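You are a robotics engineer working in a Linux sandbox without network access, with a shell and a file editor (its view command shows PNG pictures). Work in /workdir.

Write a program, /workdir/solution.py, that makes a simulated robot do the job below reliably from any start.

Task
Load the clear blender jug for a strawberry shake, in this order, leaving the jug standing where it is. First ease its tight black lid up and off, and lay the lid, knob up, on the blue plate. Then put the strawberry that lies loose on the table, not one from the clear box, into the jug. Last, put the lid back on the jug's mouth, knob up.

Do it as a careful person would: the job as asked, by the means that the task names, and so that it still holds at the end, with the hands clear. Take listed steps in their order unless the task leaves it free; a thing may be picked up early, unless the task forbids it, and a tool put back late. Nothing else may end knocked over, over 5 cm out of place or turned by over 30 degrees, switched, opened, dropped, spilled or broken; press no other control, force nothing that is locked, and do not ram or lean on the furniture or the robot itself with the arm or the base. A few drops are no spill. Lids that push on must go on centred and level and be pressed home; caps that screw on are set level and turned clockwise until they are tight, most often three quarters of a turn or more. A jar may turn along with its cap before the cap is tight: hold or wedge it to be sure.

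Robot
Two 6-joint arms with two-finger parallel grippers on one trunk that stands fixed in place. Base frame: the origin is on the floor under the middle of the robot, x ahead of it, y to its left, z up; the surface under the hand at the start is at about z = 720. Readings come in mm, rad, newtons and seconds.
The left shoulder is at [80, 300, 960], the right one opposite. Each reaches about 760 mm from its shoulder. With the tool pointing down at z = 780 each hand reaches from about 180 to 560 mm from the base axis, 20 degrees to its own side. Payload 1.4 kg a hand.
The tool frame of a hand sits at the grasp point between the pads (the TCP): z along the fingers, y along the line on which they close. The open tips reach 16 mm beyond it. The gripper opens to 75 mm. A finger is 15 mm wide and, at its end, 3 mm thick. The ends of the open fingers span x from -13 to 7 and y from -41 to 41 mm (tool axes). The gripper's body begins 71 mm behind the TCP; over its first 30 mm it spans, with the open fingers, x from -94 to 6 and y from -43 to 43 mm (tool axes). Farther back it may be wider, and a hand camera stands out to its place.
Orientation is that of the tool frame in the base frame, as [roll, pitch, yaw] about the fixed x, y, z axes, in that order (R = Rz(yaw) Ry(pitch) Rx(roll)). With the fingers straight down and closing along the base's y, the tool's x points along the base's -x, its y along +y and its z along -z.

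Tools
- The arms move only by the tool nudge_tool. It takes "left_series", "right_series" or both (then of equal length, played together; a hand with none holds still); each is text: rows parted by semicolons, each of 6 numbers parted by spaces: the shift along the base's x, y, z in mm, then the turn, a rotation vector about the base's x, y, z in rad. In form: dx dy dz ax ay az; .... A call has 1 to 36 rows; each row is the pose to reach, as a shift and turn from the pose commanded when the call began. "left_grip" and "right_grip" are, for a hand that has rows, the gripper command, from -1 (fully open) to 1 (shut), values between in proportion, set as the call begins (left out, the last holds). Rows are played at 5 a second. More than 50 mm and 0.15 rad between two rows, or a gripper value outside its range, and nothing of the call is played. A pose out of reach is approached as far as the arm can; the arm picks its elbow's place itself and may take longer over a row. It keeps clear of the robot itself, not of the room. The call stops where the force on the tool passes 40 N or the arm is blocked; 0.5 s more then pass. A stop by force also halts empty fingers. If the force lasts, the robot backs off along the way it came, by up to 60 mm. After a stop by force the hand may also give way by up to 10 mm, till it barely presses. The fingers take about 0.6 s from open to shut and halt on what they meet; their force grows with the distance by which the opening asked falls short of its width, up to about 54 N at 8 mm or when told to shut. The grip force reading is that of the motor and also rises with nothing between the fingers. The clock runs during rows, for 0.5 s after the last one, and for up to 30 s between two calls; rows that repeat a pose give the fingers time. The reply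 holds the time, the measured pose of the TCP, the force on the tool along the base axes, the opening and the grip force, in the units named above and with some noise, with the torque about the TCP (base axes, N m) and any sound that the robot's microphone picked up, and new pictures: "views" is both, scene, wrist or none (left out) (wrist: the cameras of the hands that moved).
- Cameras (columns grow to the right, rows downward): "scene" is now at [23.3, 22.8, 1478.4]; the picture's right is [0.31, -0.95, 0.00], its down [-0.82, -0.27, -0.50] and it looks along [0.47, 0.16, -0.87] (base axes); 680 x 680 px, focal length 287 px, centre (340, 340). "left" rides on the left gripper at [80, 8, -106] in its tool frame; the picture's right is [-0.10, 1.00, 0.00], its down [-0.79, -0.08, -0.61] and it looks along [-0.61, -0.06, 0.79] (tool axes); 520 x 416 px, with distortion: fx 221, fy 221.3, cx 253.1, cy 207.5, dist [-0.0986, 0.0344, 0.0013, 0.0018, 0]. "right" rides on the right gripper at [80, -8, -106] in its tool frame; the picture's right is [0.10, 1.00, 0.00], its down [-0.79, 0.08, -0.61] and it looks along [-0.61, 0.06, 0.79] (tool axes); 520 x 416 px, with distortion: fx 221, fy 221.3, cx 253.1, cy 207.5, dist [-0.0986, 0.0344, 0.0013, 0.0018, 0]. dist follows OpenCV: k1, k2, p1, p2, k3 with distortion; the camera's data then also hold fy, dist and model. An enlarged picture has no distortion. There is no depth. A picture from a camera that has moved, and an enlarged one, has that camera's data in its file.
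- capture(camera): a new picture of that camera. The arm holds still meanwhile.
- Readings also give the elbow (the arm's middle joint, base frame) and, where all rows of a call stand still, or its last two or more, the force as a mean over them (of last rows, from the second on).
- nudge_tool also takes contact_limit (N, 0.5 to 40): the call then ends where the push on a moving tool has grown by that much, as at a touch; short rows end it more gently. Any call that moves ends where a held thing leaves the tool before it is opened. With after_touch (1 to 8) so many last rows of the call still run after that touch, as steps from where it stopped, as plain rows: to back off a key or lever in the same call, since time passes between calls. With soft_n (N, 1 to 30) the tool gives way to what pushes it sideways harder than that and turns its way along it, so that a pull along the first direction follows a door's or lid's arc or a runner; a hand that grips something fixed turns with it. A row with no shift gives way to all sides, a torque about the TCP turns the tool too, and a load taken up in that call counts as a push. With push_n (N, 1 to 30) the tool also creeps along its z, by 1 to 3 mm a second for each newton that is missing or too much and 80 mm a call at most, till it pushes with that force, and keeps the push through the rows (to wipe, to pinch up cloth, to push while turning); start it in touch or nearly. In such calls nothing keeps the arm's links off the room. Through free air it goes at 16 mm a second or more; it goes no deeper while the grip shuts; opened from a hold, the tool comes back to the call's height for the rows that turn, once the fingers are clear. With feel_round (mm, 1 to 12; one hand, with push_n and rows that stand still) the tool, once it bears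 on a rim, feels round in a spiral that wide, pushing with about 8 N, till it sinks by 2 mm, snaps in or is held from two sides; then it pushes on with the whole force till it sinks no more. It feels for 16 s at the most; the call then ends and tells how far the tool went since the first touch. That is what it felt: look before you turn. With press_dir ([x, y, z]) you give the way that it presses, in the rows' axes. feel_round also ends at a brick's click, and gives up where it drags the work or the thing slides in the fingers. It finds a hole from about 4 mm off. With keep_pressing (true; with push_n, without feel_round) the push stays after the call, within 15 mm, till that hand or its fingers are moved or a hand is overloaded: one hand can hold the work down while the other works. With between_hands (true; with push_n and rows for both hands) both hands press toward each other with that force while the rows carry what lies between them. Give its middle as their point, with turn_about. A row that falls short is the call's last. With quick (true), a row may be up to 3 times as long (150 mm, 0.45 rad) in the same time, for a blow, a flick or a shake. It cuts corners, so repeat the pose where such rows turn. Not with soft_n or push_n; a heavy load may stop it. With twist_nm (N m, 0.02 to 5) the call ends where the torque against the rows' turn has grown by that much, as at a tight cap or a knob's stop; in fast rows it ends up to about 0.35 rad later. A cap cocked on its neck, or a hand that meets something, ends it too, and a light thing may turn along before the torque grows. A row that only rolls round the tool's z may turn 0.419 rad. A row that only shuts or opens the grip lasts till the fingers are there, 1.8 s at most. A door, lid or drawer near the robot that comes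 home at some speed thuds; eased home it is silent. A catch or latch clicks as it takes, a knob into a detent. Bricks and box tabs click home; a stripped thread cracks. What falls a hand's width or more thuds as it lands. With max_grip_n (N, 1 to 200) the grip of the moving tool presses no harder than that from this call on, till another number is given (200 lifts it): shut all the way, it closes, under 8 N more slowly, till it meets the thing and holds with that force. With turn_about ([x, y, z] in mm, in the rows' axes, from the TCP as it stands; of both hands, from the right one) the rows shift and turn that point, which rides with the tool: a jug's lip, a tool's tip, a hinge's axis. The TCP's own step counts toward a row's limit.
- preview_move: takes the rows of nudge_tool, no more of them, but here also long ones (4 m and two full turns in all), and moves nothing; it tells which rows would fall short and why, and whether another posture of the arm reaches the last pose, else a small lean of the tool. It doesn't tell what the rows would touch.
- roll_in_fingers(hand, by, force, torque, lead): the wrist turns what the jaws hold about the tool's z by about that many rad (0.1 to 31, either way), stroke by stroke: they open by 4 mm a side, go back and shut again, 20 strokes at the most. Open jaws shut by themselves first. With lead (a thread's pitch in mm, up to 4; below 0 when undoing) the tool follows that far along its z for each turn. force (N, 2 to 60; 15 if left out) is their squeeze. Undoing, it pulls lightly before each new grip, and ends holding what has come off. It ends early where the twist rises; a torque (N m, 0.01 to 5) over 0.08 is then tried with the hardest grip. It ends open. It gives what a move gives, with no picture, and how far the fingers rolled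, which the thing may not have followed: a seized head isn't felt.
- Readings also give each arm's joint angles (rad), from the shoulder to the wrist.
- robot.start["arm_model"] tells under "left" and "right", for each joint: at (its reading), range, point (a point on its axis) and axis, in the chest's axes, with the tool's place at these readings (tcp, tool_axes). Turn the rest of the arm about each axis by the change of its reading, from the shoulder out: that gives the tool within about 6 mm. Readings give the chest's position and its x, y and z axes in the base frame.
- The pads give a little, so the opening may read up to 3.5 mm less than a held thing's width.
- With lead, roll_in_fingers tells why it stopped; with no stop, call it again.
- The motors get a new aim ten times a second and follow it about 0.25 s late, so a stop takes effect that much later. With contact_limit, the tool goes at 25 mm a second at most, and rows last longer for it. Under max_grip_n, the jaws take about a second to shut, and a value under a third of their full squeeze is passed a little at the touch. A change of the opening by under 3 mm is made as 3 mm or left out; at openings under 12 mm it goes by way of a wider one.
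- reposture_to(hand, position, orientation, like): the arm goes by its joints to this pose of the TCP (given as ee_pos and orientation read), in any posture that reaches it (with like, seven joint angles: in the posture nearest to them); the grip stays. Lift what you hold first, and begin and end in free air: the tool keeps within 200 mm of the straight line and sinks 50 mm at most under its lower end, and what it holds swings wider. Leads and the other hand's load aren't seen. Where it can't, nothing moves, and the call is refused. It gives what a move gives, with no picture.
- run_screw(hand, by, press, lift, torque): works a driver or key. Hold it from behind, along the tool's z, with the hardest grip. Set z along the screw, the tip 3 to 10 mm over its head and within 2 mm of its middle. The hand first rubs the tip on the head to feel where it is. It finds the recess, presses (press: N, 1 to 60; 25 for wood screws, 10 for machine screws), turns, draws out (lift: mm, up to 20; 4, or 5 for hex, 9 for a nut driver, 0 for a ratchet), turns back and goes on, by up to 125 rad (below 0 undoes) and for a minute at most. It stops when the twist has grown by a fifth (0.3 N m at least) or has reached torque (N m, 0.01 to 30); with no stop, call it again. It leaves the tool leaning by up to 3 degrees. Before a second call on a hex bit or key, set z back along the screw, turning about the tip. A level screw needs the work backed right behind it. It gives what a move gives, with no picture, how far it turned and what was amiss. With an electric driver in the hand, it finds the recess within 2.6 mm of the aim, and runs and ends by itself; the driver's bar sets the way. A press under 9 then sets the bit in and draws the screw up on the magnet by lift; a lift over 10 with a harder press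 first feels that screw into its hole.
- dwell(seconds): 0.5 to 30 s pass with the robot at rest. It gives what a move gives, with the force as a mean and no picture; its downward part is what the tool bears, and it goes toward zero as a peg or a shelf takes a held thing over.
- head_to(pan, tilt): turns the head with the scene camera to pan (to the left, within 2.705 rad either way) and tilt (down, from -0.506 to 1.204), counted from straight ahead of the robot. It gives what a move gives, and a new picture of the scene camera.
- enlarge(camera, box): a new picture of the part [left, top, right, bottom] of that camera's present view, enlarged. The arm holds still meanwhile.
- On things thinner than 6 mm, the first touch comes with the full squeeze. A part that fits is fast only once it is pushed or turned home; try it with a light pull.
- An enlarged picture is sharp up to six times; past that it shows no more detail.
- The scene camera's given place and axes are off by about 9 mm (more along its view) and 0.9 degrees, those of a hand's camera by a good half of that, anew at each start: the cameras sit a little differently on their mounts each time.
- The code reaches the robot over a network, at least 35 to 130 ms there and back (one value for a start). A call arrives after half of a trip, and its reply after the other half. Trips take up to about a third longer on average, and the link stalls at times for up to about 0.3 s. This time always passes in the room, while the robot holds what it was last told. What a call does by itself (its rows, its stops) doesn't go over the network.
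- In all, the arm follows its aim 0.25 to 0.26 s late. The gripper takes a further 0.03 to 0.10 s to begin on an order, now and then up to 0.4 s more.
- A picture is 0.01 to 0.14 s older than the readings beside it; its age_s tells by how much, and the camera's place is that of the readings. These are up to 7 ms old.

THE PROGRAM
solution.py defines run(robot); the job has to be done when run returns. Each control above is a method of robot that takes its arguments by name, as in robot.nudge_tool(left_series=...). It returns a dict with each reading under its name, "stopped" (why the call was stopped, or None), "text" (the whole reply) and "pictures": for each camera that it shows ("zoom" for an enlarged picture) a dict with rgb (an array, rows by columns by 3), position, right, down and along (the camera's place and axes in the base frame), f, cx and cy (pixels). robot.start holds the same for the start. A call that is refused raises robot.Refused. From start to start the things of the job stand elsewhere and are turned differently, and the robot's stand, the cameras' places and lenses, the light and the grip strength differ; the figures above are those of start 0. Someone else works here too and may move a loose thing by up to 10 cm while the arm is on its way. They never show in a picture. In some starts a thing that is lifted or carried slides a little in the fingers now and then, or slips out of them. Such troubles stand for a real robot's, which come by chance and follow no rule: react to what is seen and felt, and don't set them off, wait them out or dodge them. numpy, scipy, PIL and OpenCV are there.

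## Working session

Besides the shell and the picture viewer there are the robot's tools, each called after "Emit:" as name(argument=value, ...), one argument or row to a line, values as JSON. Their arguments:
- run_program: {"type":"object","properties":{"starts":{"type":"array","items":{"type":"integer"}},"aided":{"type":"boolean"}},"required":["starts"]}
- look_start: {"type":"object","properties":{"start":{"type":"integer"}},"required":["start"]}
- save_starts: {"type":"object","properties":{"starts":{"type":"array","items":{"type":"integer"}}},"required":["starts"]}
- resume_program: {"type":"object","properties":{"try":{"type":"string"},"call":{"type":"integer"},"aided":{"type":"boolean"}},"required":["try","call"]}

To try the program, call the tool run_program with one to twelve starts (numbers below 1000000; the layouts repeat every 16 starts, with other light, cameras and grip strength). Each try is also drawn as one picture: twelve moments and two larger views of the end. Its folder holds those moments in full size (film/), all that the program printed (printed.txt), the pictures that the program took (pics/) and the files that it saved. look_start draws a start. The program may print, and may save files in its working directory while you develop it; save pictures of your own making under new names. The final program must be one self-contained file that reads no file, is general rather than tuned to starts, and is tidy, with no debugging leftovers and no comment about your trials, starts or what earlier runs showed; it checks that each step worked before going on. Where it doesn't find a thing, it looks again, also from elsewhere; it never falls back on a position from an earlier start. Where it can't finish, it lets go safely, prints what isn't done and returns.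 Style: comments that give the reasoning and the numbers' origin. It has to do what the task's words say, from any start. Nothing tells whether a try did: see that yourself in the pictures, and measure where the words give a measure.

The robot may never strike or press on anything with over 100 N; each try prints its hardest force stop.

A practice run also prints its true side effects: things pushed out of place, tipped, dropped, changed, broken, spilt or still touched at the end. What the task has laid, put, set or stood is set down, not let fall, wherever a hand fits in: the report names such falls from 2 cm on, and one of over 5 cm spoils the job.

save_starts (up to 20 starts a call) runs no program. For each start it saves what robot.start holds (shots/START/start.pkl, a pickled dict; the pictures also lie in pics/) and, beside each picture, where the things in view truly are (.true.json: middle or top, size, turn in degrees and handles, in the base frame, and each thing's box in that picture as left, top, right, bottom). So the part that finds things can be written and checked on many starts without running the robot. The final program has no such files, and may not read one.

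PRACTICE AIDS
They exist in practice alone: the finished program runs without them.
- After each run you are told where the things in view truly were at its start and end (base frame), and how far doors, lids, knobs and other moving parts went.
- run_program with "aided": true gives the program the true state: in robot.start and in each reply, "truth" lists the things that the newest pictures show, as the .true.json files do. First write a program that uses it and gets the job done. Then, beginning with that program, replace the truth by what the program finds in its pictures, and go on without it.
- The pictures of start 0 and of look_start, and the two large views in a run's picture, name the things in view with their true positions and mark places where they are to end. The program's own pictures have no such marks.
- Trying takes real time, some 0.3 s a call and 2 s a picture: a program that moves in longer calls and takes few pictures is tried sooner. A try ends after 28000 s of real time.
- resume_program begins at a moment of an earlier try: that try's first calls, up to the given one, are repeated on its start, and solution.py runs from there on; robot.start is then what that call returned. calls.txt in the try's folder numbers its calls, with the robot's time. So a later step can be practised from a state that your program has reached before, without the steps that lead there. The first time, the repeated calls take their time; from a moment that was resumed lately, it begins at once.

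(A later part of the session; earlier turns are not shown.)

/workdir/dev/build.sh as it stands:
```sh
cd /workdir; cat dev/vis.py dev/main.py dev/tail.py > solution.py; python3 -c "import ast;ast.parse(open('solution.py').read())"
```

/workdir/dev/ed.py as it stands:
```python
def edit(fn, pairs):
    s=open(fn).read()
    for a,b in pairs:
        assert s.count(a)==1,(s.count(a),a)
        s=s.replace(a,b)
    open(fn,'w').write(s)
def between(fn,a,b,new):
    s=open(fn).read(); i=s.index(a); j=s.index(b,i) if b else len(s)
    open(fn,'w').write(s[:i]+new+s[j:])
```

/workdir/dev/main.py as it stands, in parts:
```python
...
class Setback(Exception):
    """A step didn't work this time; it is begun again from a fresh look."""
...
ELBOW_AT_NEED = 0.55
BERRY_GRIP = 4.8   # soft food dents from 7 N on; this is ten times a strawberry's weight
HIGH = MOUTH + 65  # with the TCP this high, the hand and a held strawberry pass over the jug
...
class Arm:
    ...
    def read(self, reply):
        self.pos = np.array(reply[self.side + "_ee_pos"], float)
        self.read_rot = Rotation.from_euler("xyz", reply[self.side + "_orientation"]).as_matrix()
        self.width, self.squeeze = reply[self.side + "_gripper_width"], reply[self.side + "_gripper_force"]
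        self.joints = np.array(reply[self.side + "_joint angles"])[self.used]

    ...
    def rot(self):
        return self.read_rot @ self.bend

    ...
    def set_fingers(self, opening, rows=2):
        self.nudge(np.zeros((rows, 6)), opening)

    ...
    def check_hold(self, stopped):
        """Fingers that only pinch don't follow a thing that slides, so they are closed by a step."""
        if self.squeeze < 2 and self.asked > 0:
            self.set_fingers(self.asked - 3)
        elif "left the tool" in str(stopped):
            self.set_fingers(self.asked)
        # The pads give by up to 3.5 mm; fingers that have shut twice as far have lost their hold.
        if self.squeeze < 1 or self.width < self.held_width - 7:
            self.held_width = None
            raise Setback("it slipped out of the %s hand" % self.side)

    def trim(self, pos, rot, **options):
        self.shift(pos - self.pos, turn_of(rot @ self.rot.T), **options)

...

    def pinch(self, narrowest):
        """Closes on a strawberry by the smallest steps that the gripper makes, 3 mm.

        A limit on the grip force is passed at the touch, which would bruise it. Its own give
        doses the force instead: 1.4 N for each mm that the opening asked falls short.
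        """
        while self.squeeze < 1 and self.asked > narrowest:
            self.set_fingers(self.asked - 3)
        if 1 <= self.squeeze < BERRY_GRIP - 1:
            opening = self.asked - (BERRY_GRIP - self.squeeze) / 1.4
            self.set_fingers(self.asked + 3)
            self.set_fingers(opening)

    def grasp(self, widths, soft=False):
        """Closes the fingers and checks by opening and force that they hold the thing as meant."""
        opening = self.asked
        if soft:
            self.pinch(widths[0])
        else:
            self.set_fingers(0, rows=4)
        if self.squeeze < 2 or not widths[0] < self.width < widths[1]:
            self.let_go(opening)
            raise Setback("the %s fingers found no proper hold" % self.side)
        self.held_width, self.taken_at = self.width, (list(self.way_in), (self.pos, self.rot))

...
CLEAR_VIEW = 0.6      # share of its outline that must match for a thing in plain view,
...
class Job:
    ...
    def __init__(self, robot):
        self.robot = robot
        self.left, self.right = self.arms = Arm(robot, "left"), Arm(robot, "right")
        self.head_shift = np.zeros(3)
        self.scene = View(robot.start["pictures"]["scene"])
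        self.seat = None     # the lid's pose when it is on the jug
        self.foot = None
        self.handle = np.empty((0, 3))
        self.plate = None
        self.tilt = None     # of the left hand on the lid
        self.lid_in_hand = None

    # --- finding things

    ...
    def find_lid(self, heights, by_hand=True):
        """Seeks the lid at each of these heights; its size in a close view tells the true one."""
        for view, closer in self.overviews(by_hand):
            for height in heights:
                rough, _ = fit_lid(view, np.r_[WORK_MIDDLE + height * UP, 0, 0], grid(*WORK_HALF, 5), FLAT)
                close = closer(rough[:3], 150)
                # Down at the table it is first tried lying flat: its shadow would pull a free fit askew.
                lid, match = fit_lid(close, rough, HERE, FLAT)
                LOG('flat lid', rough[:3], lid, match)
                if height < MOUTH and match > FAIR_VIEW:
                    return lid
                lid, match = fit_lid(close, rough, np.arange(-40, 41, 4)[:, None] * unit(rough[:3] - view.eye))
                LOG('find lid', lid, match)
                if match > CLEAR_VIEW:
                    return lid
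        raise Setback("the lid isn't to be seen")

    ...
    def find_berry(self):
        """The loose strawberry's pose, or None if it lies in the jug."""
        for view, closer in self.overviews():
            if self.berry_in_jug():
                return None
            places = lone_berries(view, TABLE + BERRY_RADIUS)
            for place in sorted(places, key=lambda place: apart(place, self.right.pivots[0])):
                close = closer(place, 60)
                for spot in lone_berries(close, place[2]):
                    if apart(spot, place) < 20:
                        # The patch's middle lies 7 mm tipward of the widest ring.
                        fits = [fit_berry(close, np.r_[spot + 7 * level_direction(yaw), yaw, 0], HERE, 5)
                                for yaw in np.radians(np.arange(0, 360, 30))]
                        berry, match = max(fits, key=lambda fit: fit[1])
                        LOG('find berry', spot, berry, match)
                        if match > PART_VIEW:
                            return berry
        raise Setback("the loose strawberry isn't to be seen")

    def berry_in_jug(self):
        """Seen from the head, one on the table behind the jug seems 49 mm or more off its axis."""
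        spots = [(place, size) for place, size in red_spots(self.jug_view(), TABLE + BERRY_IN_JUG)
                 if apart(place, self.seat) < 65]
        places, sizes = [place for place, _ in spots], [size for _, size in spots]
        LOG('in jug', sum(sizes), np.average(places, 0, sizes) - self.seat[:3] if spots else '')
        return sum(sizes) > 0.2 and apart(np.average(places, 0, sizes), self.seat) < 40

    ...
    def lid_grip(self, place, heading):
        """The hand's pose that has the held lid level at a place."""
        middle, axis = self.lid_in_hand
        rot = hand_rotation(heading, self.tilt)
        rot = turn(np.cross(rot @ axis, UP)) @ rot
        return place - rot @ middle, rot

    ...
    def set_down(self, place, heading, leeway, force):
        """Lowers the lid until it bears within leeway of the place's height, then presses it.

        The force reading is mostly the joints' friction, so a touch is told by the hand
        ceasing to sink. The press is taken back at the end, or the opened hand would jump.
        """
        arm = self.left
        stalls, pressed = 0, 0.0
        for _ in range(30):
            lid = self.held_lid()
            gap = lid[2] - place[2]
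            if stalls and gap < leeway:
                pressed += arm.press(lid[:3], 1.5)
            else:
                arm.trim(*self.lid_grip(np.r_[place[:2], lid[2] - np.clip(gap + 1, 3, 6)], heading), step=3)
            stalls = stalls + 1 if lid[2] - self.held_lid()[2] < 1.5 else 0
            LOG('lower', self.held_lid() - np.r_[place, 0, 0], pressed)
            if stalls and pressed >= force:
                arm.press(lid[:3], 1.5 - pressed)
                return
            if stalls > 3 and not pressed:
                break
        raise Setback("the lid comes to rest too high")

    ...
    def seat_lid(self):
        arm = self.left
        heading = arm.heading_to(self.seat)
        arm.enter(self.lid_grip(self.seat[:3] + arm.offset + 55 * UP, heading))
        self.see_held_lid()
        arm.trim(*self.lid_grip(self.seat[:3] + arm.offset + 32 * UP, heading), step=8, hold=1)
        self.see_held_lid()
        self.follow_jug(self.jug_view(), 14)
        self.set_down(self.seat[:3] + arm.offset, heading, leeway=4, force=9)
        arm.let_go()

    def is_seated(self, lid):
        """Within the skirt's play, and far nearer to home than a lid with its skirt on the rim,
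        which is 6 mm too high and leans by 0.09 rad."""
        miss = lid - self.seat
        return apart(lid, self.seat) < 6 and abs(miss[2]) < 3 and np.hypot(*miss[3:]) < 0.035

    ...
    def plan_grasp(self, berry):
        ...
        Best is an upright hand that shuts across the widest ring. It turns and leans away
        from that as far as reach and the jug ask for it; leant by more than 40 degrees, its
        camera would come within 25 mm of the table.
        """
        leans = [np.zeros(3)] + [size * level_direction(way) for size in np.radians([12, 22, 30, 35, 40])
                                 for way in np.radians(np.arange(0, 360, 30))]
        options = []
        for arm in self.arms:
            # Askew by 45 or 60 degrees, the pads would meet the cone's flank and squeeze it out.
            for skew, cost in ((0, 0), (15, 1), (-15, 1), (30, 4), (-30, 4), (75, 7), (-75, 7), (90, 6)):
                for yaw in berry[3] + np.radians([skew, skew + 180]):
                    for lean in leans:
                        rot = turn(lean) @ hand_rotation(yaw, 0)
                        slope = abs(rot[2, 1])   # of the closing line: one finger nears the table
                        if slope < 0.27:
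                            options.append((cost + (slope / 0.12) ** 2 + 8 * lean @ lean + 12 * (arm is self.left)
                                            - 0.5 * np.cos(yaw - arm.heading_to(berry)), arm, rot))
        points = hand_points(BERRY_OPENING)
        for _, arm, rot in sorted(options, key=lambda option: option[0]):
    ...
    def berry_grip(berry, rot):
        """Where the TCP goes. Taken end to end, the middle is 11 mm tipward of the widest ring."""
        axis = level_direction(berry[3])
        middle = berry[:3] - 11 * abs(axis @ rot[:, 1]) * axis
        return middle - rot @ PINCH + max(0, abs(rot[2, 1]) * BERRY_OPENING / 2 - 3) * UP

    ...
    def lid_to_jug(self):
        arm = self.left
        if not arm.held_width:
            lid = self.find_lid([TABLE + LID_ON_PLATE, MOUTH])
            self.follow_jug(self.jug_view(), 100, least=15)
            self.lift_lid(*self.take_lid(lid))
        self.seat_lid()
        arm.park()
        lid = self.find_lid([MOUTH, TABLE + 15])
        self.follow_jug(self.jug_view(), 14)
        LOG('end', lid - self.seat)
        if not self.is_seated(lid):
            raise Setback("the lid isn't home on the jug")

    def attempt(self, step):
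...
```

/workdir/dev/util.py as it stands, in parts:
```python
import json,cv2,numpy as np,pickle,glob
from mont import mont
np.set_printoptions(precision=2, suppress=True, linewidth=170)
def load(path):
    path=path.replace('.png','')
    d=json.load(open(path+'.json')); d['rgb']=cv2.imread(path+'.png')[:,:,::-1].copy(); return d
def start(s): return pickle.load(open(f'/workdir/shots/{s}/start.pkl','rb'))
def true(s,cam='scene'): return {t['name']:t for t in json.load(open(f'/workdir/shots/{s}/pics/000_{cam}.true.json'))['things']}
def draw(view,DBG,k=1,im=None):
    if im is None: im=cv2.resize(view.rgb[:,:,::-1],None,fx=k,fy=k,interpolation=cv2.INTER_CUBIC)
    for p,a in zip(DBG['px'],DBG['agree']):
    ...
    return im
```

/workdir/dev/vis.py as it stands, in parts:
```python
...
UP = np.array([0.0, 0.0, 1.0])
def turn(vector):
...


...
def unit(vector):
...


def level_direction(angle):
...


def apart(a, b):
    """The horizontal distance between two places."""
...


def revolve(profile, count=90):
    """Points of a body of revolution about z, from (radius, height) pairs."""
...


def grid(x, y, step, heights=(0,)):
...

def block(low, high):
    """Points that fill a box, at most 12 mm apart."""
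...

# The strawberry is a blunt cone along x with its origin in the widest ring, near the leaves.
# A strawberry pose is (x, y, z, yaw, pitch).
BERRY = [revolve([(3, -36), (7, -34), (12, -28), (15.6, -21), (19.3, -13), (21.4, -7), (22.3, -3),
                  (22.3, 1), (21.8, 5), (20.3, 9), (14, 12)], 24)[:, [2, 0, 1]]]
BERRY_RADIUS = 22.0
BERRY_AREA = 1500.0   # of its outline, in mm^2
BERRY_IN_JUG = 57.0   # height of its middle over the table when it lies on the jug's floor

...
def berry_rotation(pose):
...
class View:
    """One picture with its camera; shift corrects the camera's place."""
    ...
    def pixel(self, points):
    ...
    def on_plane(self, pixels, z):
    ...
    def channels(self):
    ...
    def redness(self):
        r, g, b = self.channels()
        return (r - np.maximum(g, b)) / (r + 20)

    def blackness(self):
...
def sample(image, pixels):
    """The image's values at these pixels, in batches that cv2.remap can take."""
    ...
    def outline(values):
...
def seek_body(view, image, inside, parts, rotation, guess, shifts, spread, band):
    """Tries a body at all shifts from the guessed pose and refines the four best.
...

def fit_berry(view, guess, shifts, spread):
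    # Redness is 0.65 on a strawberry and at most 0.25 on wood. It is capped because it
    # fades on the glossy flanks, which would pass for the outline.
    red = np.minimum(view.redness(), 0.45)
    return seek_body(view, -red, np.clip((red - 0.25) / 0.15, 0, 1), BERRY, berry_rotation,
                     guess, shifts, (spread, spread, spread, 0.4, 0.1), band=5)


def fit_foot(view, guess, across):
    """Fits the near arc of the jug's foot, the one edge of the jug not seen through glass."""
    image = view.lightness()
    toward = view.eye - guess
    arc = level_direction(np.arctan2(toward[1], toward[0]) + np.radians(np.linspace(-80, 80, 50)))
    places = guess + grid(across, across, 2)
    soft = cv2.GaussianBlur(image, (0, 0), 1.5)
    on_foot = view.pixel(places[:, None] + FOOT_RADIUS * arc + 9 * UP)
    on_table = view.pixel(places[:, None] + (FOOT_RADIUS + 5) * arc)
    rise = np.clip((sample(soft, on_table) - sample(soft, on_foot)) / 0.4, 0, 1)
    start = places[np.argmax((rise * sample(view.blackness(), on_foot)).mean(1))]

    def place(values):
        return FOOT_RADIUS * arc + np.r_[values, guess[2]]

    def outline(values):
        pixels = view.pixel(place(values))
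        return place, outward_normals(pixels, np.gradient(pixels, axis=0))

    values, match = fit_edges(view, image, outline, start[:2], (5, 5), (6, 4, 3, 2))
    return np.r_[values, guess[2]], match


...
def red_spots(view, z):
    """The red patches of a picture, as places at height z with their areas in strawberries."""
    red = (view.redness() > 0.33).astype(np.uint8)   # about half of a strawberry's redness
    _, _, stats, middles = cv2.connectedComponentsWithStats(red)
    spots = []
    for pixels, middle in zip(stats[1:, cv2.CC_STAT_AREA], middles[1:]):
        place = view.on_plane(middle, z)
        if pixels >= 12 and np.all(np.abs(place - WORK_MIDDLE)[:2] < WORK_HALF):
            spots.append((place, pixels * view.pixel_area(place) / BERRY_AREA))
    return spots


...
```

```bash
cd /workdir/dev && cat > t8.py <<'E'
from t5 import *
import itertools
V=pickle.load(open('berryviews.pkl','rb'))
def red2(v):
    r,g,b=v.channels(); return (r-np.maximum(g,b)-np.maximum(g-b,0))/(r+20)
def green(v):
    r,g,b=v.channels(); return (g-np.maximum(r,b))/(g+20)
prof=[(3,-38),(6.5,-36),(11.5,-30),(15.4,-22.5),(19.5,-14),(21.4,-7.5),(22,-3),(22,1),(21.3,5.5),(19.8,9.5),(13.6,13)]
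NEW=[revolve(prof,24)[:,[2,0,1]]*[1,1.04,0.98]@turn([0,0.18,0]).T]
def mk(model,cap,leaf,ps=0.1):
    def fit(view,guess,shifts,spread):
        red=red2(view)
        if leaf: red=np.maximum(red,leaf*(green(view)-0.04))
        red=np.clip(red/cap,0,1)
        return seek_body(view,-0.45*red,np.clip(red*2-0.5,0,1),model,berry_rotation,guess,shifts,(spread,spread,spread,0.4,ps),band=5)
    return fit
seqs={}
for f,c,y in V:
    if 'right' in f: seqs.setdefault(f.split('/')[2],[]).append((View(load(f)),c,y))
seqs={k:s for k,s in seqs.items() if k[:3] in('016','019','012') and k not in('016_start26','012_start1')}
if __name__=='__main__':
 for name,fit in [('old',fit_berry)]+[((m,c,l,ps),mk(globals()[m],c,l,ps)) for m,c,l,ps in [('NEW',.45,0,.1),('NEW',.3,0,.1),('NEW',.3,4,.1),('NEW',.2,0,.1),('NEW',.2,4,.1),('NEW',.3,0,.02),('NEW',.2,0,.02),('NEW',.2,4,.02)]]:
    dev=[];ms=[]
    for k,s in seqs.items():
        b=None;B=[]
        for v,c,y in s[:6]:
            if b is None: b,m=fit(v,np.r_[c+8*level_direction(y),y,0],grid(25,25,5,range(-25,26,5)),12)
            else: b,m=fit(v,np.r_[b[:3],y,0],grid(5,5,5,(-5,0,5)),4)
            B.append(b[:3]); ms.append(m)
        B=np.array(B); dev+=list(np.linalg.norm(B[1:]-B[0],axis=1))
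    print(name,'dev med %.1f p90 %.1f max %.1f'%tuple(np.percentile(dev,[50,90,100])),'match med %.2f p10 %.2f min %.2f'%tuple(np.percentile(ms,[50,10,0])),flush=True)
E
time python3 t8.py
```

```text
old dev med 5.2 p90 12.3 max 20.2 match med 0.88 p10 0.64 min 0.22
('NEW', 0.45, 0, 0.1) dev med 4.0 p90 8.0 max 19.8 match med 0.93 p10 0.68 min 0.38
('NEW', 0.3, 0, 0.1) dev med 4.5 p90 8.0 max 11.7 match med 0.93 p10 0.74 min 0.42
('NEW', 0.3, 4, 0.1) dev med 4.5 p90 7.7 max 11.7 match med 0.93 p10 0.72 min 0.42
('NEW', 0.2, 0, 0.1) dev med 5.6 p90 8.5 max 12.5 match med 0.95 p10 0.74 min 0.67
('NEW', 0.2, 4, 0.1) dev med 5.1 p90 8.7 max 12.5 match med 0.93 p10 0.74 min 0.69
('NEW', 0.3, 0, 0.02) dev med 4.6 p90 7.6 max 11.0 match med 0.90 p10 0.74 min 0.42
('NEW', 0.2, 0, 0.02) dev med 5.4 p90 8.5 max 13.1 match med 0.90 p10 0.74 min 0.57
('NEW', 0.2, 4, 0.02) dev med 5.3 p90 8.7 max 13.1 match med 0.88 p10 0.74 min 0.61
real	0m32.298s
user	0m32.267s
sys	0m0.166s
```

```bash
cd /workdir/dev && cat > t9.py <<'E'
from t8 import *
fit=mk(NEW,.24,0,.05)
for k,s in seqs.items():
    b=None;B=[];o=''
    for v,c,y in s[:6]:
        if b is None: b,m=fit(v,np.r_[c+8*level_direction(y),y,0],grid(25,25,5,range(-25,26,5)),12); b0=b
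        else: b,m=fit(v,np.r_[b[:3],y,0],grid(5,5,5,(-5,0,5)),4)
        u=unit(b[:3]-v.eye); d=b[:3]-b0[:3]
        o+=' d%3.0f: %+5.1f/%.0f m%.2f |'%(np.linalg.norm(b[:3]-v.eye),d@u,np.linalg.norm(d-u*(d@u)),m)
    print(k,'leaf' if level_direction(y)@(v.eye-c)>0 else 'tip ',o)
for f,c,y in V:
    if 'zoom' not in f: continue
    v=View(load(f)); spot=min(red_spots(v,742),key=lambda s:apart(s[0],c))[0]
    F=[fit(v,np.r_[spot+7*level_direction(a),a,0],HERE,5) for a in np.radians(np.arange(0,360,30))]
    G=green(v); leaf=np.clip((G-0.05)/0.1,0,1)
    tuft=block((16,-9,-9),(17,9,9))
    lf=lambda b: sample(leaf,v.pixel(b[:3]+tuft@berry_rotation(b).T)).mean()
    err=lambda b:(np.degrees(b[3]-y)+180)%360-180
    good=max((x for x in F if abs(err(x[0]))<30),key=lambda x:x[1]); bad=max((x for x in F if abs(err(x[0]))>=30),key=lambda x:x[1])
    print(f.split('/')[2],'%4d err %3.0f m %.2f leaf %.2f | bad %4.0f m %.2f leaf %.2f'%(np.degrees(y),err(good[0]),good[1],lf(good[0]),err(bad[0]),bad[1],lf(bad[0])))
E
time python3 t9.py
```

```text
012_start3 tip   d190:  +0.0/0 m0.93 | d160:  -1.8/2 m0.90 | d131:  -0.6/2 m0.92 |
012_start5 leaf  d217:  +0.0/0 m1.00 | d188:  -0.5/3 m0.81 | d150:  +2.3/6 m0.74 |
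012_start6 tip   d196:  +0.0/0 m0.98 | d167:  +0.6/2 m1.00 | d131:  +3.6/5 m0.93 |
016_start16 leaf  d215:  +0.0/0 m0.93 | d190:  +4.8/2 m0.84 | d162:  +2.0/2 m0.79 | d143:  +0.2/2 m0.74 |
016_start17 tip   d167:  +0.0/0 m0.90 | d148:  +0.2/3 m0.75 | d141:  +5.7/2 m0.60 | d140: +10.6/2 m0.56 | d169:  +0.3/2 m0.93 |
016_start18 tip   d206:  +0.0/0 m1.00 | d180:  -0.7/3 m1.00 | d160:  +3.4/5 m0.95 | d143:  +2.1/6 m0.95 |
016_start19 tip   d202:  +0.0/0 m0.88 | d178:  +0.6/1 m0.95 | d160:  +1.0/3 m1.00 | d146:  +2.1/3 m0.88 |
016_start20 leaf  d191:  +0.0/0 m0.86 | d171:  +4.2/1 m0.93 | d146:  +6.6/1 m0.93 | d124:  +7.3/1 m0.80 |
016_start21 leaf  d210:  +0.0/0 m1.00 | d189:  +6.1/1 m0.86 | d164:  +7.1/4 m0.76 | d135:  +4.1/4 m0.79 | d131:  +5.4/4 m0.71 | d127:  +3.1/4 m0.67 |
016_start22 tip   d195:  +0.0/0 m0.98 | d167:  +1.1/3 m0.98 | d149:  +4.0/4 m0.98 | d132:  +4.0/6 m0.93 |
016_start23 tip   d220:  +0.0/0 m0.95 | d181:  +0.7/3 m0.93 | d164:  +2.7/5 m0.97 | d146:  +3.5/7 m0.90 | d142:  +2.0/8 m0.93 |
016_start24 tip   d187:  +0.0/0 m0.98 | d165:  +2.4/1 m1.00 | d149:  +4.2/2 m0.97 | d139:  +5.7/4 m0.89 |
016_start25 leaf  d206:  +0.0/0 m0.95 | d182:  -0.2/2 m0.82 | d162:  +0.9/2 m0.81 | d140:  +1.7/2 m0.79 |
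016_start27 leaf  d179:  +0.0/0 m0.77 | d161:  +1.4/1 m0.79 | d149:  +2.2/3 m0.79 | d135:  +2.7/3 m0.76 | d131:  +2.5/4 m0.74 |
019_start16 leaf  d213:  +0.0/0 m0.95 | d184:  -1.1/2 m0.80 | d159:  +0.7/2 m0.71 | d148:  +2.8/2 m0.76 |
019_start17 tip   d168:  +0.0/0 m0.88 | d146:  -0.2/2 m0.78 | d137:  +5.6/3 m0.63 | d133: +10.3/3 m0.67 |
019_start18 tip   d205:  +0.0/0 m0.98 | d179:  +0.1/2 m1.00 | d162:  +3.8/5 m0.97 | d145:  +3.6/5 m0.97 | d141:  +3.8/5 m0.95 |
019_start23 tip   d218:  +0.0/0 m0.98 | d182:  +2.4/4 m0.95 | d162:  +3.8/6 m0.93 | d145:  +5.5/7 m0.93 | d140:  +4.1/8 m0.93 |
019_start24 tip   d185:  +0.0/0 m0.98 | d166:  +1.8/1 m1.00 | d148:  +5.0/3 m0.95 | d135:  +5.1/4 m0.93 | d129:  +4.7/5 m0.92 | d125:  +3.8/5 m0.92 |
019_start26 tip   d193:  +0.0/0 m0.83 | d167:  -1.5/1 m0.93 | d146:  +1.0/3 m0.95 | d130:  +1.4/5 m0.93 |
019_start28 tip   d205:  +0.0/0 m0.93 | d185:  +0.8/2 m1.00 | d164:  +2.3/3 m1.00 | d142:  +2.8/5 m0.97 |
019_start29 tip   d206:  +0.0/0 m0.98 | d178:  +2.4/2 m1.00 | d160:  +3.9/4 m1.00 | d139:  +4.1/5 m0.93 |
019_start30 leaf  d172:  +0.0/0 m0.93 | d151:  +5.7/2 m0.98 | d136:  +8.6/3 m1.00 | d124: +10.5/4 m0.93 | d196:  +0.9/10 m0.61 |
019_start31 leaf  d177:  +0.0/0 m0.77 | d162:  +2.0/1 m0.81 | d148:  +4.0/1 m0.76 | d132:  +7.4/2 m0.72 |
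011_start0 -140 err   4 m 0.50 leaf 0.30 | bad  118 m 0.55 leaf 0.00
011_start2   99 err  -0 m 0.77 leaf 0.29 | bad -127 m 0.50 leaf 0.00
011_start4  131 err  -3 m 0.64 leaf 0.38 | bad  146 m 0.40 leaf 0.00
011_start9 -171 err   0 m 0.77 leaf 0.11 | bad -147 m 0.52 leaf 0.00
012_start1    8 err  -2 m 0.90 leaf 0.00 | bad -163 m 0.36 leaf 0.00
012_start1    8 err  -2 m 0.90 leaf 0.00 | bad -165 m 0.39 leaf 0.00
012_start1    8 err  -2 m 0.88 leaf 0.00 | bad -166 m 0.39 leaf 0.00
012_start1    8 err  -2 m 0.85 leaf 0.00 | bad -123 m 0.40 leaf 0.00
012_start3   26 err  -2 m 0.57 leaf 0.00 | bad -116 m 0.48 leaf 0.00
012_start5  147 err  -3 m 0.52 leaf 0.29 | bad -143 m 0.42 leaf 0.00
012_start6   38 err   0 m 0.80 leaf 0.14 | bad -117 m 0.43 leaf 0.00
016_start16 -140 err   7 m 0.43 leaf 0.17 | bad  119 m 0.57 leaf 0.00
016_start17    8 err  -2 m 0.88 leaf 0.00 | bad -132 m 0.34 leaf 0.00
016_start17    8 err  -2 m 0.88 leaf 0.00 | bad -134 m 0.34 leaf 0.00
016_start18   99 err -10 m 0.55 leaf 0.14 | bad -127 m 0.50 leaf 0.00
016_start19   26 err  -1 m 0.71 leaf 0.00 | bad  147 m 0.45 leaf 0.00
016_start20  131 err  -4 m 0.59 leaf 0.41 | bad  142 m 0.41 leaf 0.00
016_start21  147 err  -4 m 0.52 leaf 0.16 | bad -143 m 0.47 leaf 0.00
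016_start22   38 err  -1 m 0.57 leaf 0.00 | bad  -99 m 0.45 leaf 0.00
016_start23  -34 err  -3 m 0.80 leaf 0.00 | bad  139 m 0.45 leaf 0.00
016_start24   27 err   0 m 0.69 leaf 0.00 | bad -122 m 0.45 leaf 0.00
016_start25 -171 err  -0 m 0.77 leaf 0.12 | bad -149 m 0.45 leaf 0.00
016_start26   37 err  -4 m 0.55 leaf 0.00 | bad  -89 m 0.42 leaf 0.00
016_start26   36 err   1 m 0.57 leaf 0.00 | bad -147 m 0.41 leaf 0.00
016_start27 -154 err  -0 m 0.77 leaf 0.30 | bad -145 m 0.43 leaf 0.00
019_start16 -140 err   5 m 0.43 leaf 0.16 | bad  120 m 0.53 leaf 0.00
019_start17    8 err  -2 m 0.88 leaf 0.00 | bad  143 m 0.33 leaf 0.00
019_start18   99 err   4 m 0.64 leaf 0.09 | bad  138 m 0.48 leaf 0.00
019_start23  -34 err  -3 m 0.78 leaf 0.00 | bad  138 m 0.45 leaf 0.00
019_start24   27 err  -0 m 0.69 leaf 0.00 | bad  -76 m 0.42 leaf 0.00
019_start26   37 err  -5 m 0.55 leaf 0.00 | bad  -89 m 0.42 leaf 0.00
019_start28   92 err   1 m 0.75 leaf 0.03 | bad -126 m 0.47 leaf 0.00
019_start29  -26 err  -3 m 0.80 leaf 0.00 | bad -157 m 0.43 leaf 0.00
019_start30 -127 err  -1 m 0.57 leaf 0.19 | bad  111 m 0.50 leaf 0.00
019_start30 -130 err  -8 m 0.57 leaf 0.00 | bad  113 m 0.53 leaf 0.00
019_start31  169 err   0 m 0.77 leaf 0.48 | bad -147 m 0.43 leaf 0.00
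real	0m12.165s
user	0m11.991s
sys	0m0.374s
```

```bash
cd /workdir/dev && cat > t10.py <<'E'
from t8 import *
fit=mk(NEW,.24,0,.05)
for f,c,y in V:
    if 'zoom' not in f: continue
    v=View(load(f)); spot=min(red_spots(v,742),key=lambda s:apart(s[0],c))[0]
    pts=spot+grid(36,36,1); px=v.pixel(pts)
    red=sample(red2(v),px)>0.2; leaf=sample(green(v),px)>0.08
    out=[]
    for a in np.radians(np.arange(0,360,6)):
        hull=cv2.convexHull(v.on_plane(v.pixel(spot+NEW[0]@turn(a*UP).T),742)[:,:2].astype(np.float32))[:,0]
        M=cv2.moments(hull); mid=np.array([M['m10'],M['m01']])/M['m00']; sh=spot[:2]-mid
        h=hull+sh; e=np.roll(h,-1,0)-h
        ins=np.all(np.cross(e[None],pts[:,None,:2]-h[None])>=0,1)
        tuft=v.on_plane(v.pixel(spot+turn(a*UP)@[16,0,-3]),742)[:2]+sh
        near=np.linalg.norm(pts[:,:2]-tuft,axis=1)<16
        out.append((a,(ins&red).sum()/((ins&~leaf)|red).sum(),(leaf&near).sum()/(leaf.sum()+20)))
    out=np.array(out); err=(np.degrees(out[:,0]-y)+180)%360-180; g=np.abs(err)<35
    i=np.argmax(out[:,1]*g); j=np.argmax(out[:,1]*~g); s=out[:,1]+0.1*out[:,2]
    print(f.split('/')[2],'%4d err %3.0f iou %.3f leaf %.2f | bad %4.0f iou %.3f leaf %.2f | n %d | comb err %.0f margin %.3f'%(np.degrees(y),err[i],*out[i,1:],err[j],*out[j,1:],leaf.sum(),err[np.argmax(s)],s[g].max()-s[np.abs(err)>60].max()))
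E
time python3 t10.py 2>&1 | grep -v Warn
```

```text
  ins=np.all(np.cross(e[None],pts[:,None,:2]-h[None])>=0,1)
011_start0 -140 err  -4 iou 0.925 leaf 0.52 | bad  122 iou 0.832 leaf 0.00 | n 57 | comb err -4 margin 0.145
011_start2   99 err  -3 iou 0.929 leaf 0.73 | bad  135 iou 0.827 leaf 0.00 | n 88 | comb err -3 margin 0.175
011_start4  131 err  -5 iou 0.883 leaf 0.88 | bad  139 iou 0.832 leaf 0.00 | n 287 | comb err -5 margin 0.139
011_start9 -171 err   3 iou 0.922 leaf 0.68 | bad  135 iou 0.838 leaf 0.00 | n 64 | comb err -3 margin 0.153
012_start1    8 err  -2 iou 0.939 leaf 0.09 | bad  142 iou 0.839 leaf 0.00 | n 3 | comb err -2 margin 0.109
012_start1    8 err  -2 iou 0.940 leaf 0.12 | bad  142 iou 0.839 leaf 0.00 | n 4 | comb err -2 margin 0.114
012_start1    8 err  -2 iou 0.940 leaf 0.09 | bad  142 iou 0.840 leaf 0.00 | n 3 | comb err -2 margin 0.108
012_start1    8 err  -2 iou 0.941 leaf 0.16 | bad  142 iou 0.840 leaf 0.00 | n 5 | comb err -2 margin 0.116
012_start3   26 err  -2 iou 0.936 leaf 0.28 | bad  148 iou 0.838 leaf 0.00 | n 12 | comb err -2 margin 0.126
012_start5  147 err  -3 iou 0.918 leaf 0.87 | bad  141 iou 0.835 leaf 0.00 | n 191 | comb err -3 margin 0.170
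012_start6   38 err  -2 iou 0.948 leaf 0.59 | bad  148 iou 0.815 leaf 0.00 | n 41 | comb err -2 margin 0.192
016_start16 -140 err  -4 iou 0.909 leaf 0.42 | bad  128 iou 0.820 leaf 0.00 | n 25 | comb err 2 margin 0.138
016_start17    8 err  -2 iou 0.933 leaf 0.19 | bad  142 iou 0.838 leaf 0.00 | n 6 | comb err -2 margin 0.114
016_start17    8 err  -2 iou 0.933 leaf 0.19 | bad  142 iou 0.838 leaf 0.00 | n 6 | comb err -2 margin 0.114
016_start18   99 err  -3 iou 0.934 leaf 0.64 | bad  135 iou 0.835 leaf 0.00 | n 54 | comb err -3 margin 0.162
016_start19   26 err  -2 iou 0.958 leaf 0.48 | bad  148 iou 0.846 leaf 0.00 | n 24 | comb err -2 margin 0.160
016_start20  131 err  -5 iou 0.910 leaf 0.86 | bad  139 iou 0.843 leaf 0.00 | n 339 | comb err -5 margin 0.153
016_start21  147 err  -3 iou 0.920 leaf 0.84 | bad  135 iou 0.837 leaf 0.00 | n 128 | comb err -3 margin 0.166
016_start22   38 err  -2 iou 0.943 leaf 0.53 | bad -122 iou 0.823 leaf 0.00 | n 29 | comb err -2 margin 0.172
016_start23  -34 err  -2 iou 0.948 leaf 0.09 | bad  130 iou 0.837 leaf 0.00 | n 2 | comb err -2 margin 0.120
016_start24   27 err  -3 iou 0.941 leaf 0.38 | bad  141 iou 0.832 leaf 0.00 | n 20 | comb err -3 margin 0.147
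016_start25 -171 err  -3 iou 0.938 leaf 0.72 | bad  135 iou 0.850 leaf 0.00 | n 63 | comb err -3 margin 0.161
016_start26   37 err  -7 iou 0.936 leaf 0.34 | bad -121 iou 0.825 leaf 0.00 | n 21 | comb err -1 margin 0.154
016_start26   36 err   0 iou 0.920 leaf 0.57 | bad  -36 iou 0.803 leaf 0.00 | n 26 | comb err 0 margin 0.175
016_start27 -154 err  -2 iou 0.945 leaf 0.81 | bad  130 iou 0.830 leaf 0.00 | n 141 | comb err -2 margin 0.197
019_start16 -140 err  -4 iou 0.909 leaf 0.42 | bad  128 iou 0.820 leaf 0.00 | n 23 | comb err 2 margin 0.137
019_start17    8 err  -2 iou 0.934 leaf 0.19 | bad  142 iou 0.838 leaf 0.00 | n 6 | comb err -2 margin 0.115
019_start18   99 err  -3 iou 0.934 leaf 0.62 | bad  135 iou 0.835 leaf 0.00 | n 51 | comb err -3 margin 0.160
019_start23  -34 err  -2 iou 0.948 leaf 0.09 | bad  130 iou 0.837 leaf 0.00 | n 2 | comb err -2 margin 0.120
019_start24   27 err  -3 iou 0.942 leaf 0.40 | bad  141 iou 0.833 leaf 0.00 | n 20 | comb err -3 margin 0.149
019_start26   37 err  -7 iou 0.937 leaf 0.34 | bad -121 iou 0.825 leaf 0.00 | n 21 | comb err -1 margin 0.154
019_start28   92 err  -2 iou 0.947 leaf 0.35 | bad  136 iou 0.840 leaf 0.00 | n 11 | comb err -2 margin 0.142
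019_start29  -26 err  -4 iou 0.956 leaf 0.00 | bad  134 iou 0.854 leaf 0.00 | n 0 | comb err -4 margin 0.102
019_start30 -127 err   1 iou 0.949 leaf 0.39 | bad  121 iou 0.831 leaf 0.00 | n 26 | comb err 1 margin 0.157
019_start30 -130 err  -8 iou 0.908 leaf 0.25 | bad  112 iou 0.858 leaf 0.00 | n 20 | comb err -2 margin 0.080
019_start31  169 err  -1 iou 0.903 leaf 0.91 | bad  149 iou 0.844 leaf 0.00 | n 271 | comb err -1 margin 0.150
real	0m10.248s
user	0m10.359s
sys	0m0.082s
```

```bash
cd /workdir/dev && cat > e.py <<'E'
from ed import *
between('vis.py','# The strawberry is a blunt cone','BERRY_RADIUS','''# The strawberry is a blunt cone along x with its origin in the widest ring, near the leaves.
# It is a little wider than tall and rests with its tip raised. Its pose is (x, y, z, yaw, pitch).
BERRY = [revolve([(3, -38), (6.5, -36), (11.5, -30), (15.4, -22.5), (19.5, -14), (21.4, -7.5), (22, -3), (22, 1),
                  (21.3, 5.5), (19.8, 9.5), (13.6, 13)], 24)[:, [2, 0, 1]] * [1, 1.04, 0.98] @ turn([0, 0.18, 0]).T]
''')
edit('vis.py',[('BERRY_IN_JUG = 57.0','BERRY_IN_JUG = 47.0'),
('''        r, g, b = self.channels()
        return (r - np.maximum(g, b)) / (r + 20)
''','''        """0.65 on a strawberry, 0.3 on one behind glass; yellowish things like wood stay near 0."""
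        r, g, b = self.channels()
        return (r - np.maximum(g, b) - np.maximum(g - b, 0)) / (r + 20)

    def greenness(self):
        r, g, b = self.channels()
        return (g - np.maximum(r, b)) / (g + 20)
'''),
('''    red = (view.redness() > 0.33).astype(np.uint8)   # about half of a strawberry's redness
''','''    red = (view.redness() > RED).astype(np.uint8)
'''),
('''BERRY_AREA = 1500.0   # of its outline, in mm^2
''','''BERRY_AREA = 1600.0   # of its outline, in mm^2
RED = 0.17            # half of its redness when it is seen through the jug
'''),
])
between('vis.py','def fit_berry(','def fit_foot','''def fit_berry(view, guess, shifts, spread):
    # Redness is capped low because it fades on the glossy flanks, which would pass for the outline.
    red = np.clip(view.redness() / 0.24, 0, 1)
    return seek_body(view, -0.45 * red, np.clip(2 * red - 0.5, 0, 1), BERRY, berry_rotation,
                     guess, shifts, (spread, spread, spread, 0.4, 0.05), band=5)


def berry_at(view, spot):
    """The strawberry's pose that best covers the red patch at spot, and their overlap (0 to 1).

    Its outline is almost a triangle and fits tolerably three ways round, so the leaves have a say.
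    """
    places = spot + grid(36, 36, 1.5)
    pixels = view.pixel(places)
    red, leaves = sample(view.redness(), pixels) > RED, sample(view.greenness(), pixels) > 0.08
    ways = []
    for yaw in np.radians(np.arange(0, 360, 6)):
        hull = cv2.convexHull(view.pixel(spot + BERRY[0] @ turn(yaw * UP).T).astype(np.float32))
        moments = cv2.moments(hull)
        centring = view.pixel(spot) - np.array([moments["m10"], moments["m01"]]) / moments["m00"]
        covered = np.array([cv2.pointPolygonTest(hull, pixel, False) >= 0 for pixel in (pixels - centring).tolist()])
        overlap = np.sum(covered & red) / np.sum(covered & ~leaves | red)
        place = view.on_plane(view.pixel(spot) + centring, spot[2])
        crown = np.linalg.norm(places - place - 16 * level_direction(yaw), axis=1) < 16
        ways.append((overlap + 0.1 * np.sum(leaves & crown) / (leaves.sum() + 10), np.r_[place, yaw, 0], overlap))
    return max(ways, key=lambda way: way[0])[1:]


''')
between('main.py','''                        # The patch's middle lies 7 mm''','''        raise Setback("the loose''','''                        berry, overlap = berry_at(close, spot)
                        LOG('find berry', spot, berry, overlap)
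                        if overlap > 0.7:   # 0.9 in plain view
                            return berry
''')
edit('main.py',[('seems 49 mm or more off its axis','seems 56 mm or more off its axis'),
('if apart(place, self.seat) < 65]','if apart(place, self.seat) < 70]'),
('self.seat) < 40','self.seat) < 46'),
('''            # Askew by 45 or 60 degrees, the pads would meet the cone's flank and squeeze it out.
            for skew, cost in ((0, 0), (15, 1), (-15, 1), (30, 4), (-30, 4), (75, 7), (-75, 7), (90, 6)):
''','''            # Further askew, the pads would meet the cone's flank or crush its tip.
            for skew, cost in ((0, 0), (15, 1), (-15, 1), (30, 4), (-30, 4)):
'''),
('''        """Where the TCP goes. Taken end to end, the middle is 11 mm tipward of the widest ring."""
        axis = level_direction(berry[3])
        middle = berry[:3] - 11 * abs(axis @ rot[:, 1]) * axis
''','''        """Where the TCP goes. Seen askew, the strawberry's middle lies further toward its tip."""
        axis = level_direction(berry[3])
        middle = berry[:3] - 11 * abs(axis @ rot[:, 1]) * axis
'''),
('''        if match > CLEAR_VIEW:
            return np.r_[seen[:3], berry[3:]]
        if np.percentile(sample(view.redness(), view.pixel(berry[:3] + block([-9] * 3, [9] * 3))), 25) < 0.25:''',
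'''        if match > 0.68:
            return np.r_[seen[:3], berry[3:]]
        if np.percentile(sample(view.redness(), view.pixel(berry[:3] + block([-9] * 3, [9] * 3))), 25) < RED:'''),
('BERRY_GRIP = 4.8   # soft food dents from 7 N on; this is ten times a strawberry\'s weight','BERRY_GRIP = 2.6   # at least: six times a strawberry\'s weight; soft food dents from 7 N on'),
('if self.squeeze < 2 and self.asked > 0:','if self.squeeze < 1.3 and self.asked > 0:'),
])
between('main.py','    def pinch(self','    def grasp(self','''    def pinch(self, narrowest):
        """Closes on a strawberry step by step until the grip is just firm enough.

        A limit on the grip force is passed at the touch, which would bruise it. Its own give
        doses the force instead, by about 2 N a mm. The gripper makes no step under 3 mm, so
        the last ones, from just over its 46 mm on, go by way of a wider opening.
        """
        while self.squeeze < BERRY_GRIP and self.asked > narrowest:
            if self.asked > 51 and self.squeeze < 0.6:
                self.set_fingers(self.asked - 3)
            else:
                opening = self.asked - (1.5 if self.squeeze < 1.2 else 0.8)
                self.set_fingers(self.asked + 3)
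                self.set_fingers(opening)

''')
E
python3 e.py; cat > t11.py <<'E'
from t5 import *
V=pickle.load(open('berryviews.pkl','rb'))
o=[]
for f,c,y in V:
    if 'zoom' not in f: continue
    v=View(load(f)); spot,size=min(red_spots(v,742),key=lambda s:apart(s[0],c)); b,m=berry_at(v,spot)
    o.append('%.0f/%.2f/%.2f'%((np.degrees(b[3]-y)+180)%360-180,m,size))
print(' '.join(o))
for s in range(16):
    v=View(start(s)['pictures']['scene']); print(s,[(p[:2].round().tolist(),round(z,2)) for p,z in red_spots(v,742)],true(s)['strawberry']['centre'],end='; ')
print()
for run in sorted(glob.glob('../runs/01[269]_start*')):
    L=pickle.load(open(run+'/log.pkl','rb')); fs=sorted(glob.glob(run+'/pics/*.png'))[3:]
    P=[(n,k,r) for n,k,r in L[1:] if n in('capture','enlarge')]
    seat=np.array(re.search(r'seat \[(.*?)\]',open(run+'/log.txt').read()).group(1).split(),float); o=[]
    for f,(n,k,r) in zip(fs,P):
        if n!='enlarge': continue
        v=View(load(f)); 
        if np.linalg.norm(v.pixel(seat-80*UP)-340)>30: continue
        t=[x for x in r.get('truth') or [] if x['name']=='strawberry']; inj=bool(t) and t[0]['centre'][2]>750
        sp=[(p,z) for p,z in red_spots(v,767) if apart(p,seat)<70]
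        if sp or inj: o.append('%s %.2f %.0f'%('in' if inj else 'OUT',sum(z for _,z in sp),apart(np.average([p for p,_ in sp],0,[z for _,z in sp]),seat) if sp else -1))
    print(run[8:],o[:2])
E
python3 t11.py
```

```text
-4/0.92/1.18 -3/0.95/1.12 1/0.89/1.06 -3/0.93/1.10 -2/0.96/1.08 -2/0.96/1.08 -2/0.96/1.08 -2/0.96/1.08 -2/0.93/1.21 -3/0.91/1.14 -2/0.96/1.17 2/0.89/1.21 -2/0.95/1.06 -2/0.95/1.06 -3/0.93/1.19 -2/0.96/1.17 1/0.91/1.09 -3/0.91/1.17 -2/0.95/1.21 -2/0.96/1.13 3/0.93/1.18 -3/0.94/1.13 -1/0.94/1.21 0/0.93/1.12 -2/0.95/1.13 2/0.89/1.21 -2/0.95/1.06 -3/0.93/1.19 -2/0.96/1.13 3/0.93/1.18 -1/0.94/1.21 -2/0.95/1.14 -4/0.97/1.13 1/0.95/1.15 -2/0.92/1.03 -1/0.90/1.02
0 [([460.0, -271.0], np.float64(1.3))] [461.0, -255.0, 742.0]; 1 [([622.0, -132.0], np.float64(1.06))] [615.0, -133.0, 742.0]; 2 [([537.0, -187.0], np.float64(1.16))] [520.0, -188.0, 742.0]; 3 [([570.0, -231.0], np.float64(1.28))] [544.0, -235.0, 742.0]; 4 [([551.0, -305.0], np.float64(1.04))] [544.0, -308.0, 742.0]; 5 [([423.0, -114.0], np.float64(1.24))] [422.0, -108.0, 742.0]; 6 [([418.0, -247.0], np.float64(1.22))] [414.0, -259.0, 742.0]; 7 [([385.0, -177.0], np.float64(1.25))] [380.0, -167.0, 742.0]; 8 [([497.0, -264.0], np.float64(1.25))] [507.0, -269.0, 742.0]; 9 [([460.0, -292.0], np.float64(1.24))] [462.0, -290.0, 742.0]; 10 [([476.0, -335.0], np.float64(1.18))] [474.0, -351.0, 742.0]; 11 [([571.0, -225.0], np.float64(1.14))] [559.0, -233.0, 742.0]; 12 [([539.0, -224.0], np.float64(1.25))] [547.0, -236.0, 742.0]; 13 [([522.0, -174.0], np.float64(1.22))] [509.0, -174.0, 742.0]; 14 [([506.0, -366.0], np.float64(1.05))] [503.0, -352.0, 742.0]; 15 [([518.0, -210.0], np.float64(1.09))] [531.0, -216.0, 742.0]; 
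012_start1 []
012_start3 ['in 0.91 23', 'in 0.91 23']
012_start5 ['in 1.01 19', 'in 1.01 18']
012_start6 ['in 0.71 28', 'in 0.71 28']
016_start16 ['in 0.90 35', 'in 0.91 35']
016_start17 []
016_start18 ['in 0.96 46', 'in 0.95 46']
016_start19 ['in 0.98 31', 'in 0.98 31']
016_start20 ['in 1.05 43', 'in 1.04 43']
016_start21 ['in 0.62 36', 'in 0.62 36']
016_start22 ['in 0.83 34', 'in 0.83 34']
016_start23 ['in 0.89 34', 'in 0.89 34']
016_start24 ['in 0.85 27', 'in 0.84 27']
016_start25 ['in 0.95 30', 'in 0.94 30']
016_start26 ['in 0.69 42', 'in 0.69 42']
016_start27 ['in 0.75 38', 'in 0.75 38']
019_start16 ['in 1.03 42', 'in 1.03 42']
019_start17 ['in 0.81 30', 'in 0.81 30']
019_start18 ['in 1.10 43', 'in 1.10 43']
019_start23 ['in 0.96 29', 'in 0.96 29']
019_start24 ['in 0.68 32', 'in 0.68 32']
019_start26 ['in 0.74 30', 'in 0.74 30']
019_start28 ['in 0.96 36', 'in 0.96 36']
019_start29 ['in 0.98 30', 'in 0.98 30']
019_start30 ['in 0.89 27', 'in 0.89 27']
019_start31 ['in 0.90 40', 'in 0.90 40']
```

```bash
cd /workdir/dev && grep -h "^end" ../runs/01[2-9]*/log.txt | tr -s ' ' | tr '\n' ';'; cat > e.py <<'E'
from ed import *
edit('vis.py',[('BERRY_AREA = 1600.0','BERRY_AREA = 1800.0')])
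edit('main.py',[('self.seat) < 46','self.seat) < 48'),
('''                arm.trim(*self.lid_grip(np.r_[place[:2], lid[2] - np.clip(gap + 1, 3, 6)], heading), step=3)
''','''                # The soft wrist pushes the lid 2 mm ahead at the touch, so the last 9 mm aim that much short.
                aim = place - (2 if gap < 9 else 0) * level_direction(heading)
                arm.trim(*self.lid_grip(np.r_[aim[:2], lid[2] - np.clip(gap + 1, 3, 6)], heading), step=3)
'''),
('leeway=4, force=9)','leeway=4, force=self.seating_force)'),
('''        self.lid_in_hand = None
''','''        self.lid_in_hand = None
        self.seating_force = 5.5   # grows if the lid doesn't go home; a harder press can shift the jug
'''),
('''        if not self.is_seated(lid):
            raise Setback("the lid isn't home''','''        if not self.is_seated(lid):
            self.seating_force += 3
            raise Setback("the lid isn't home'''),
('''        """Within the skirt's play, and far nearer to home than a lid with its skirt on the rim,
        which is 6 mm too high and leans by 0.09 rad."""''','''        """Within the skirt's play, and as low and level as it was found. The head camera tells
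        that to half a millimetre; a lid with its skirt on the rim is 6 mm too high."""'''),
('abs(miss[2]) < 3 and','abs(miss[2]) < 2 and'),
])
E
python3 e.py; cd ..; sh dev/build.sh
```

```text
end [ 2.1 -0.1 0. ] [-0. 0.];end [-1.4 0.6 0.1] [0. 0.];end [ 2.3 -2.3 0. ] [-0. 0.1];end [ 1.6 -2.9 -0.3] [ 0. -0.1];end [ 3.2 -1.9 -0.3] [ 0. -0.];end [ 2.2 -3.3 -0.2] [ 0.1 -0. ];end [-0.9 -3.6 0.2] [0. 0.];end [ 1.6 -3.3 0.1] [-0.1 0. ];end [ 0.8 -2.7 -0.4] [-0. -0.1];end [ 2.9 -2.1 0.1] [ 0. -0.];end [ 2.5 -2.2 -0.1] [0. 0.];end [ 0.1 -1.4 0.3] [0. 0.1];end [-3.5 -1.5 0. ] [0. 0.];end [ 1.2 -2.8 -0.1] [ 0. -0.];end [ 0.2 -3.5 -0.1] [ 0. -0.];end [ 2.6 0.9 -0.1] [-0. -0.];end [ 1.5 -1.9 -0.2] [ 0. -0.];end [ 1.3 -3.4 -0.3] [-0. -0.];end [ 1. -0.3 0.2] [-0. 0.];end [ 1.8 1.8 -0.4] [ 0. -0.1];end [ 0.9 -3. 0.4] [0.1 0.1];end [ 1.6 -2.8 0.2] [-0. 0.];
```

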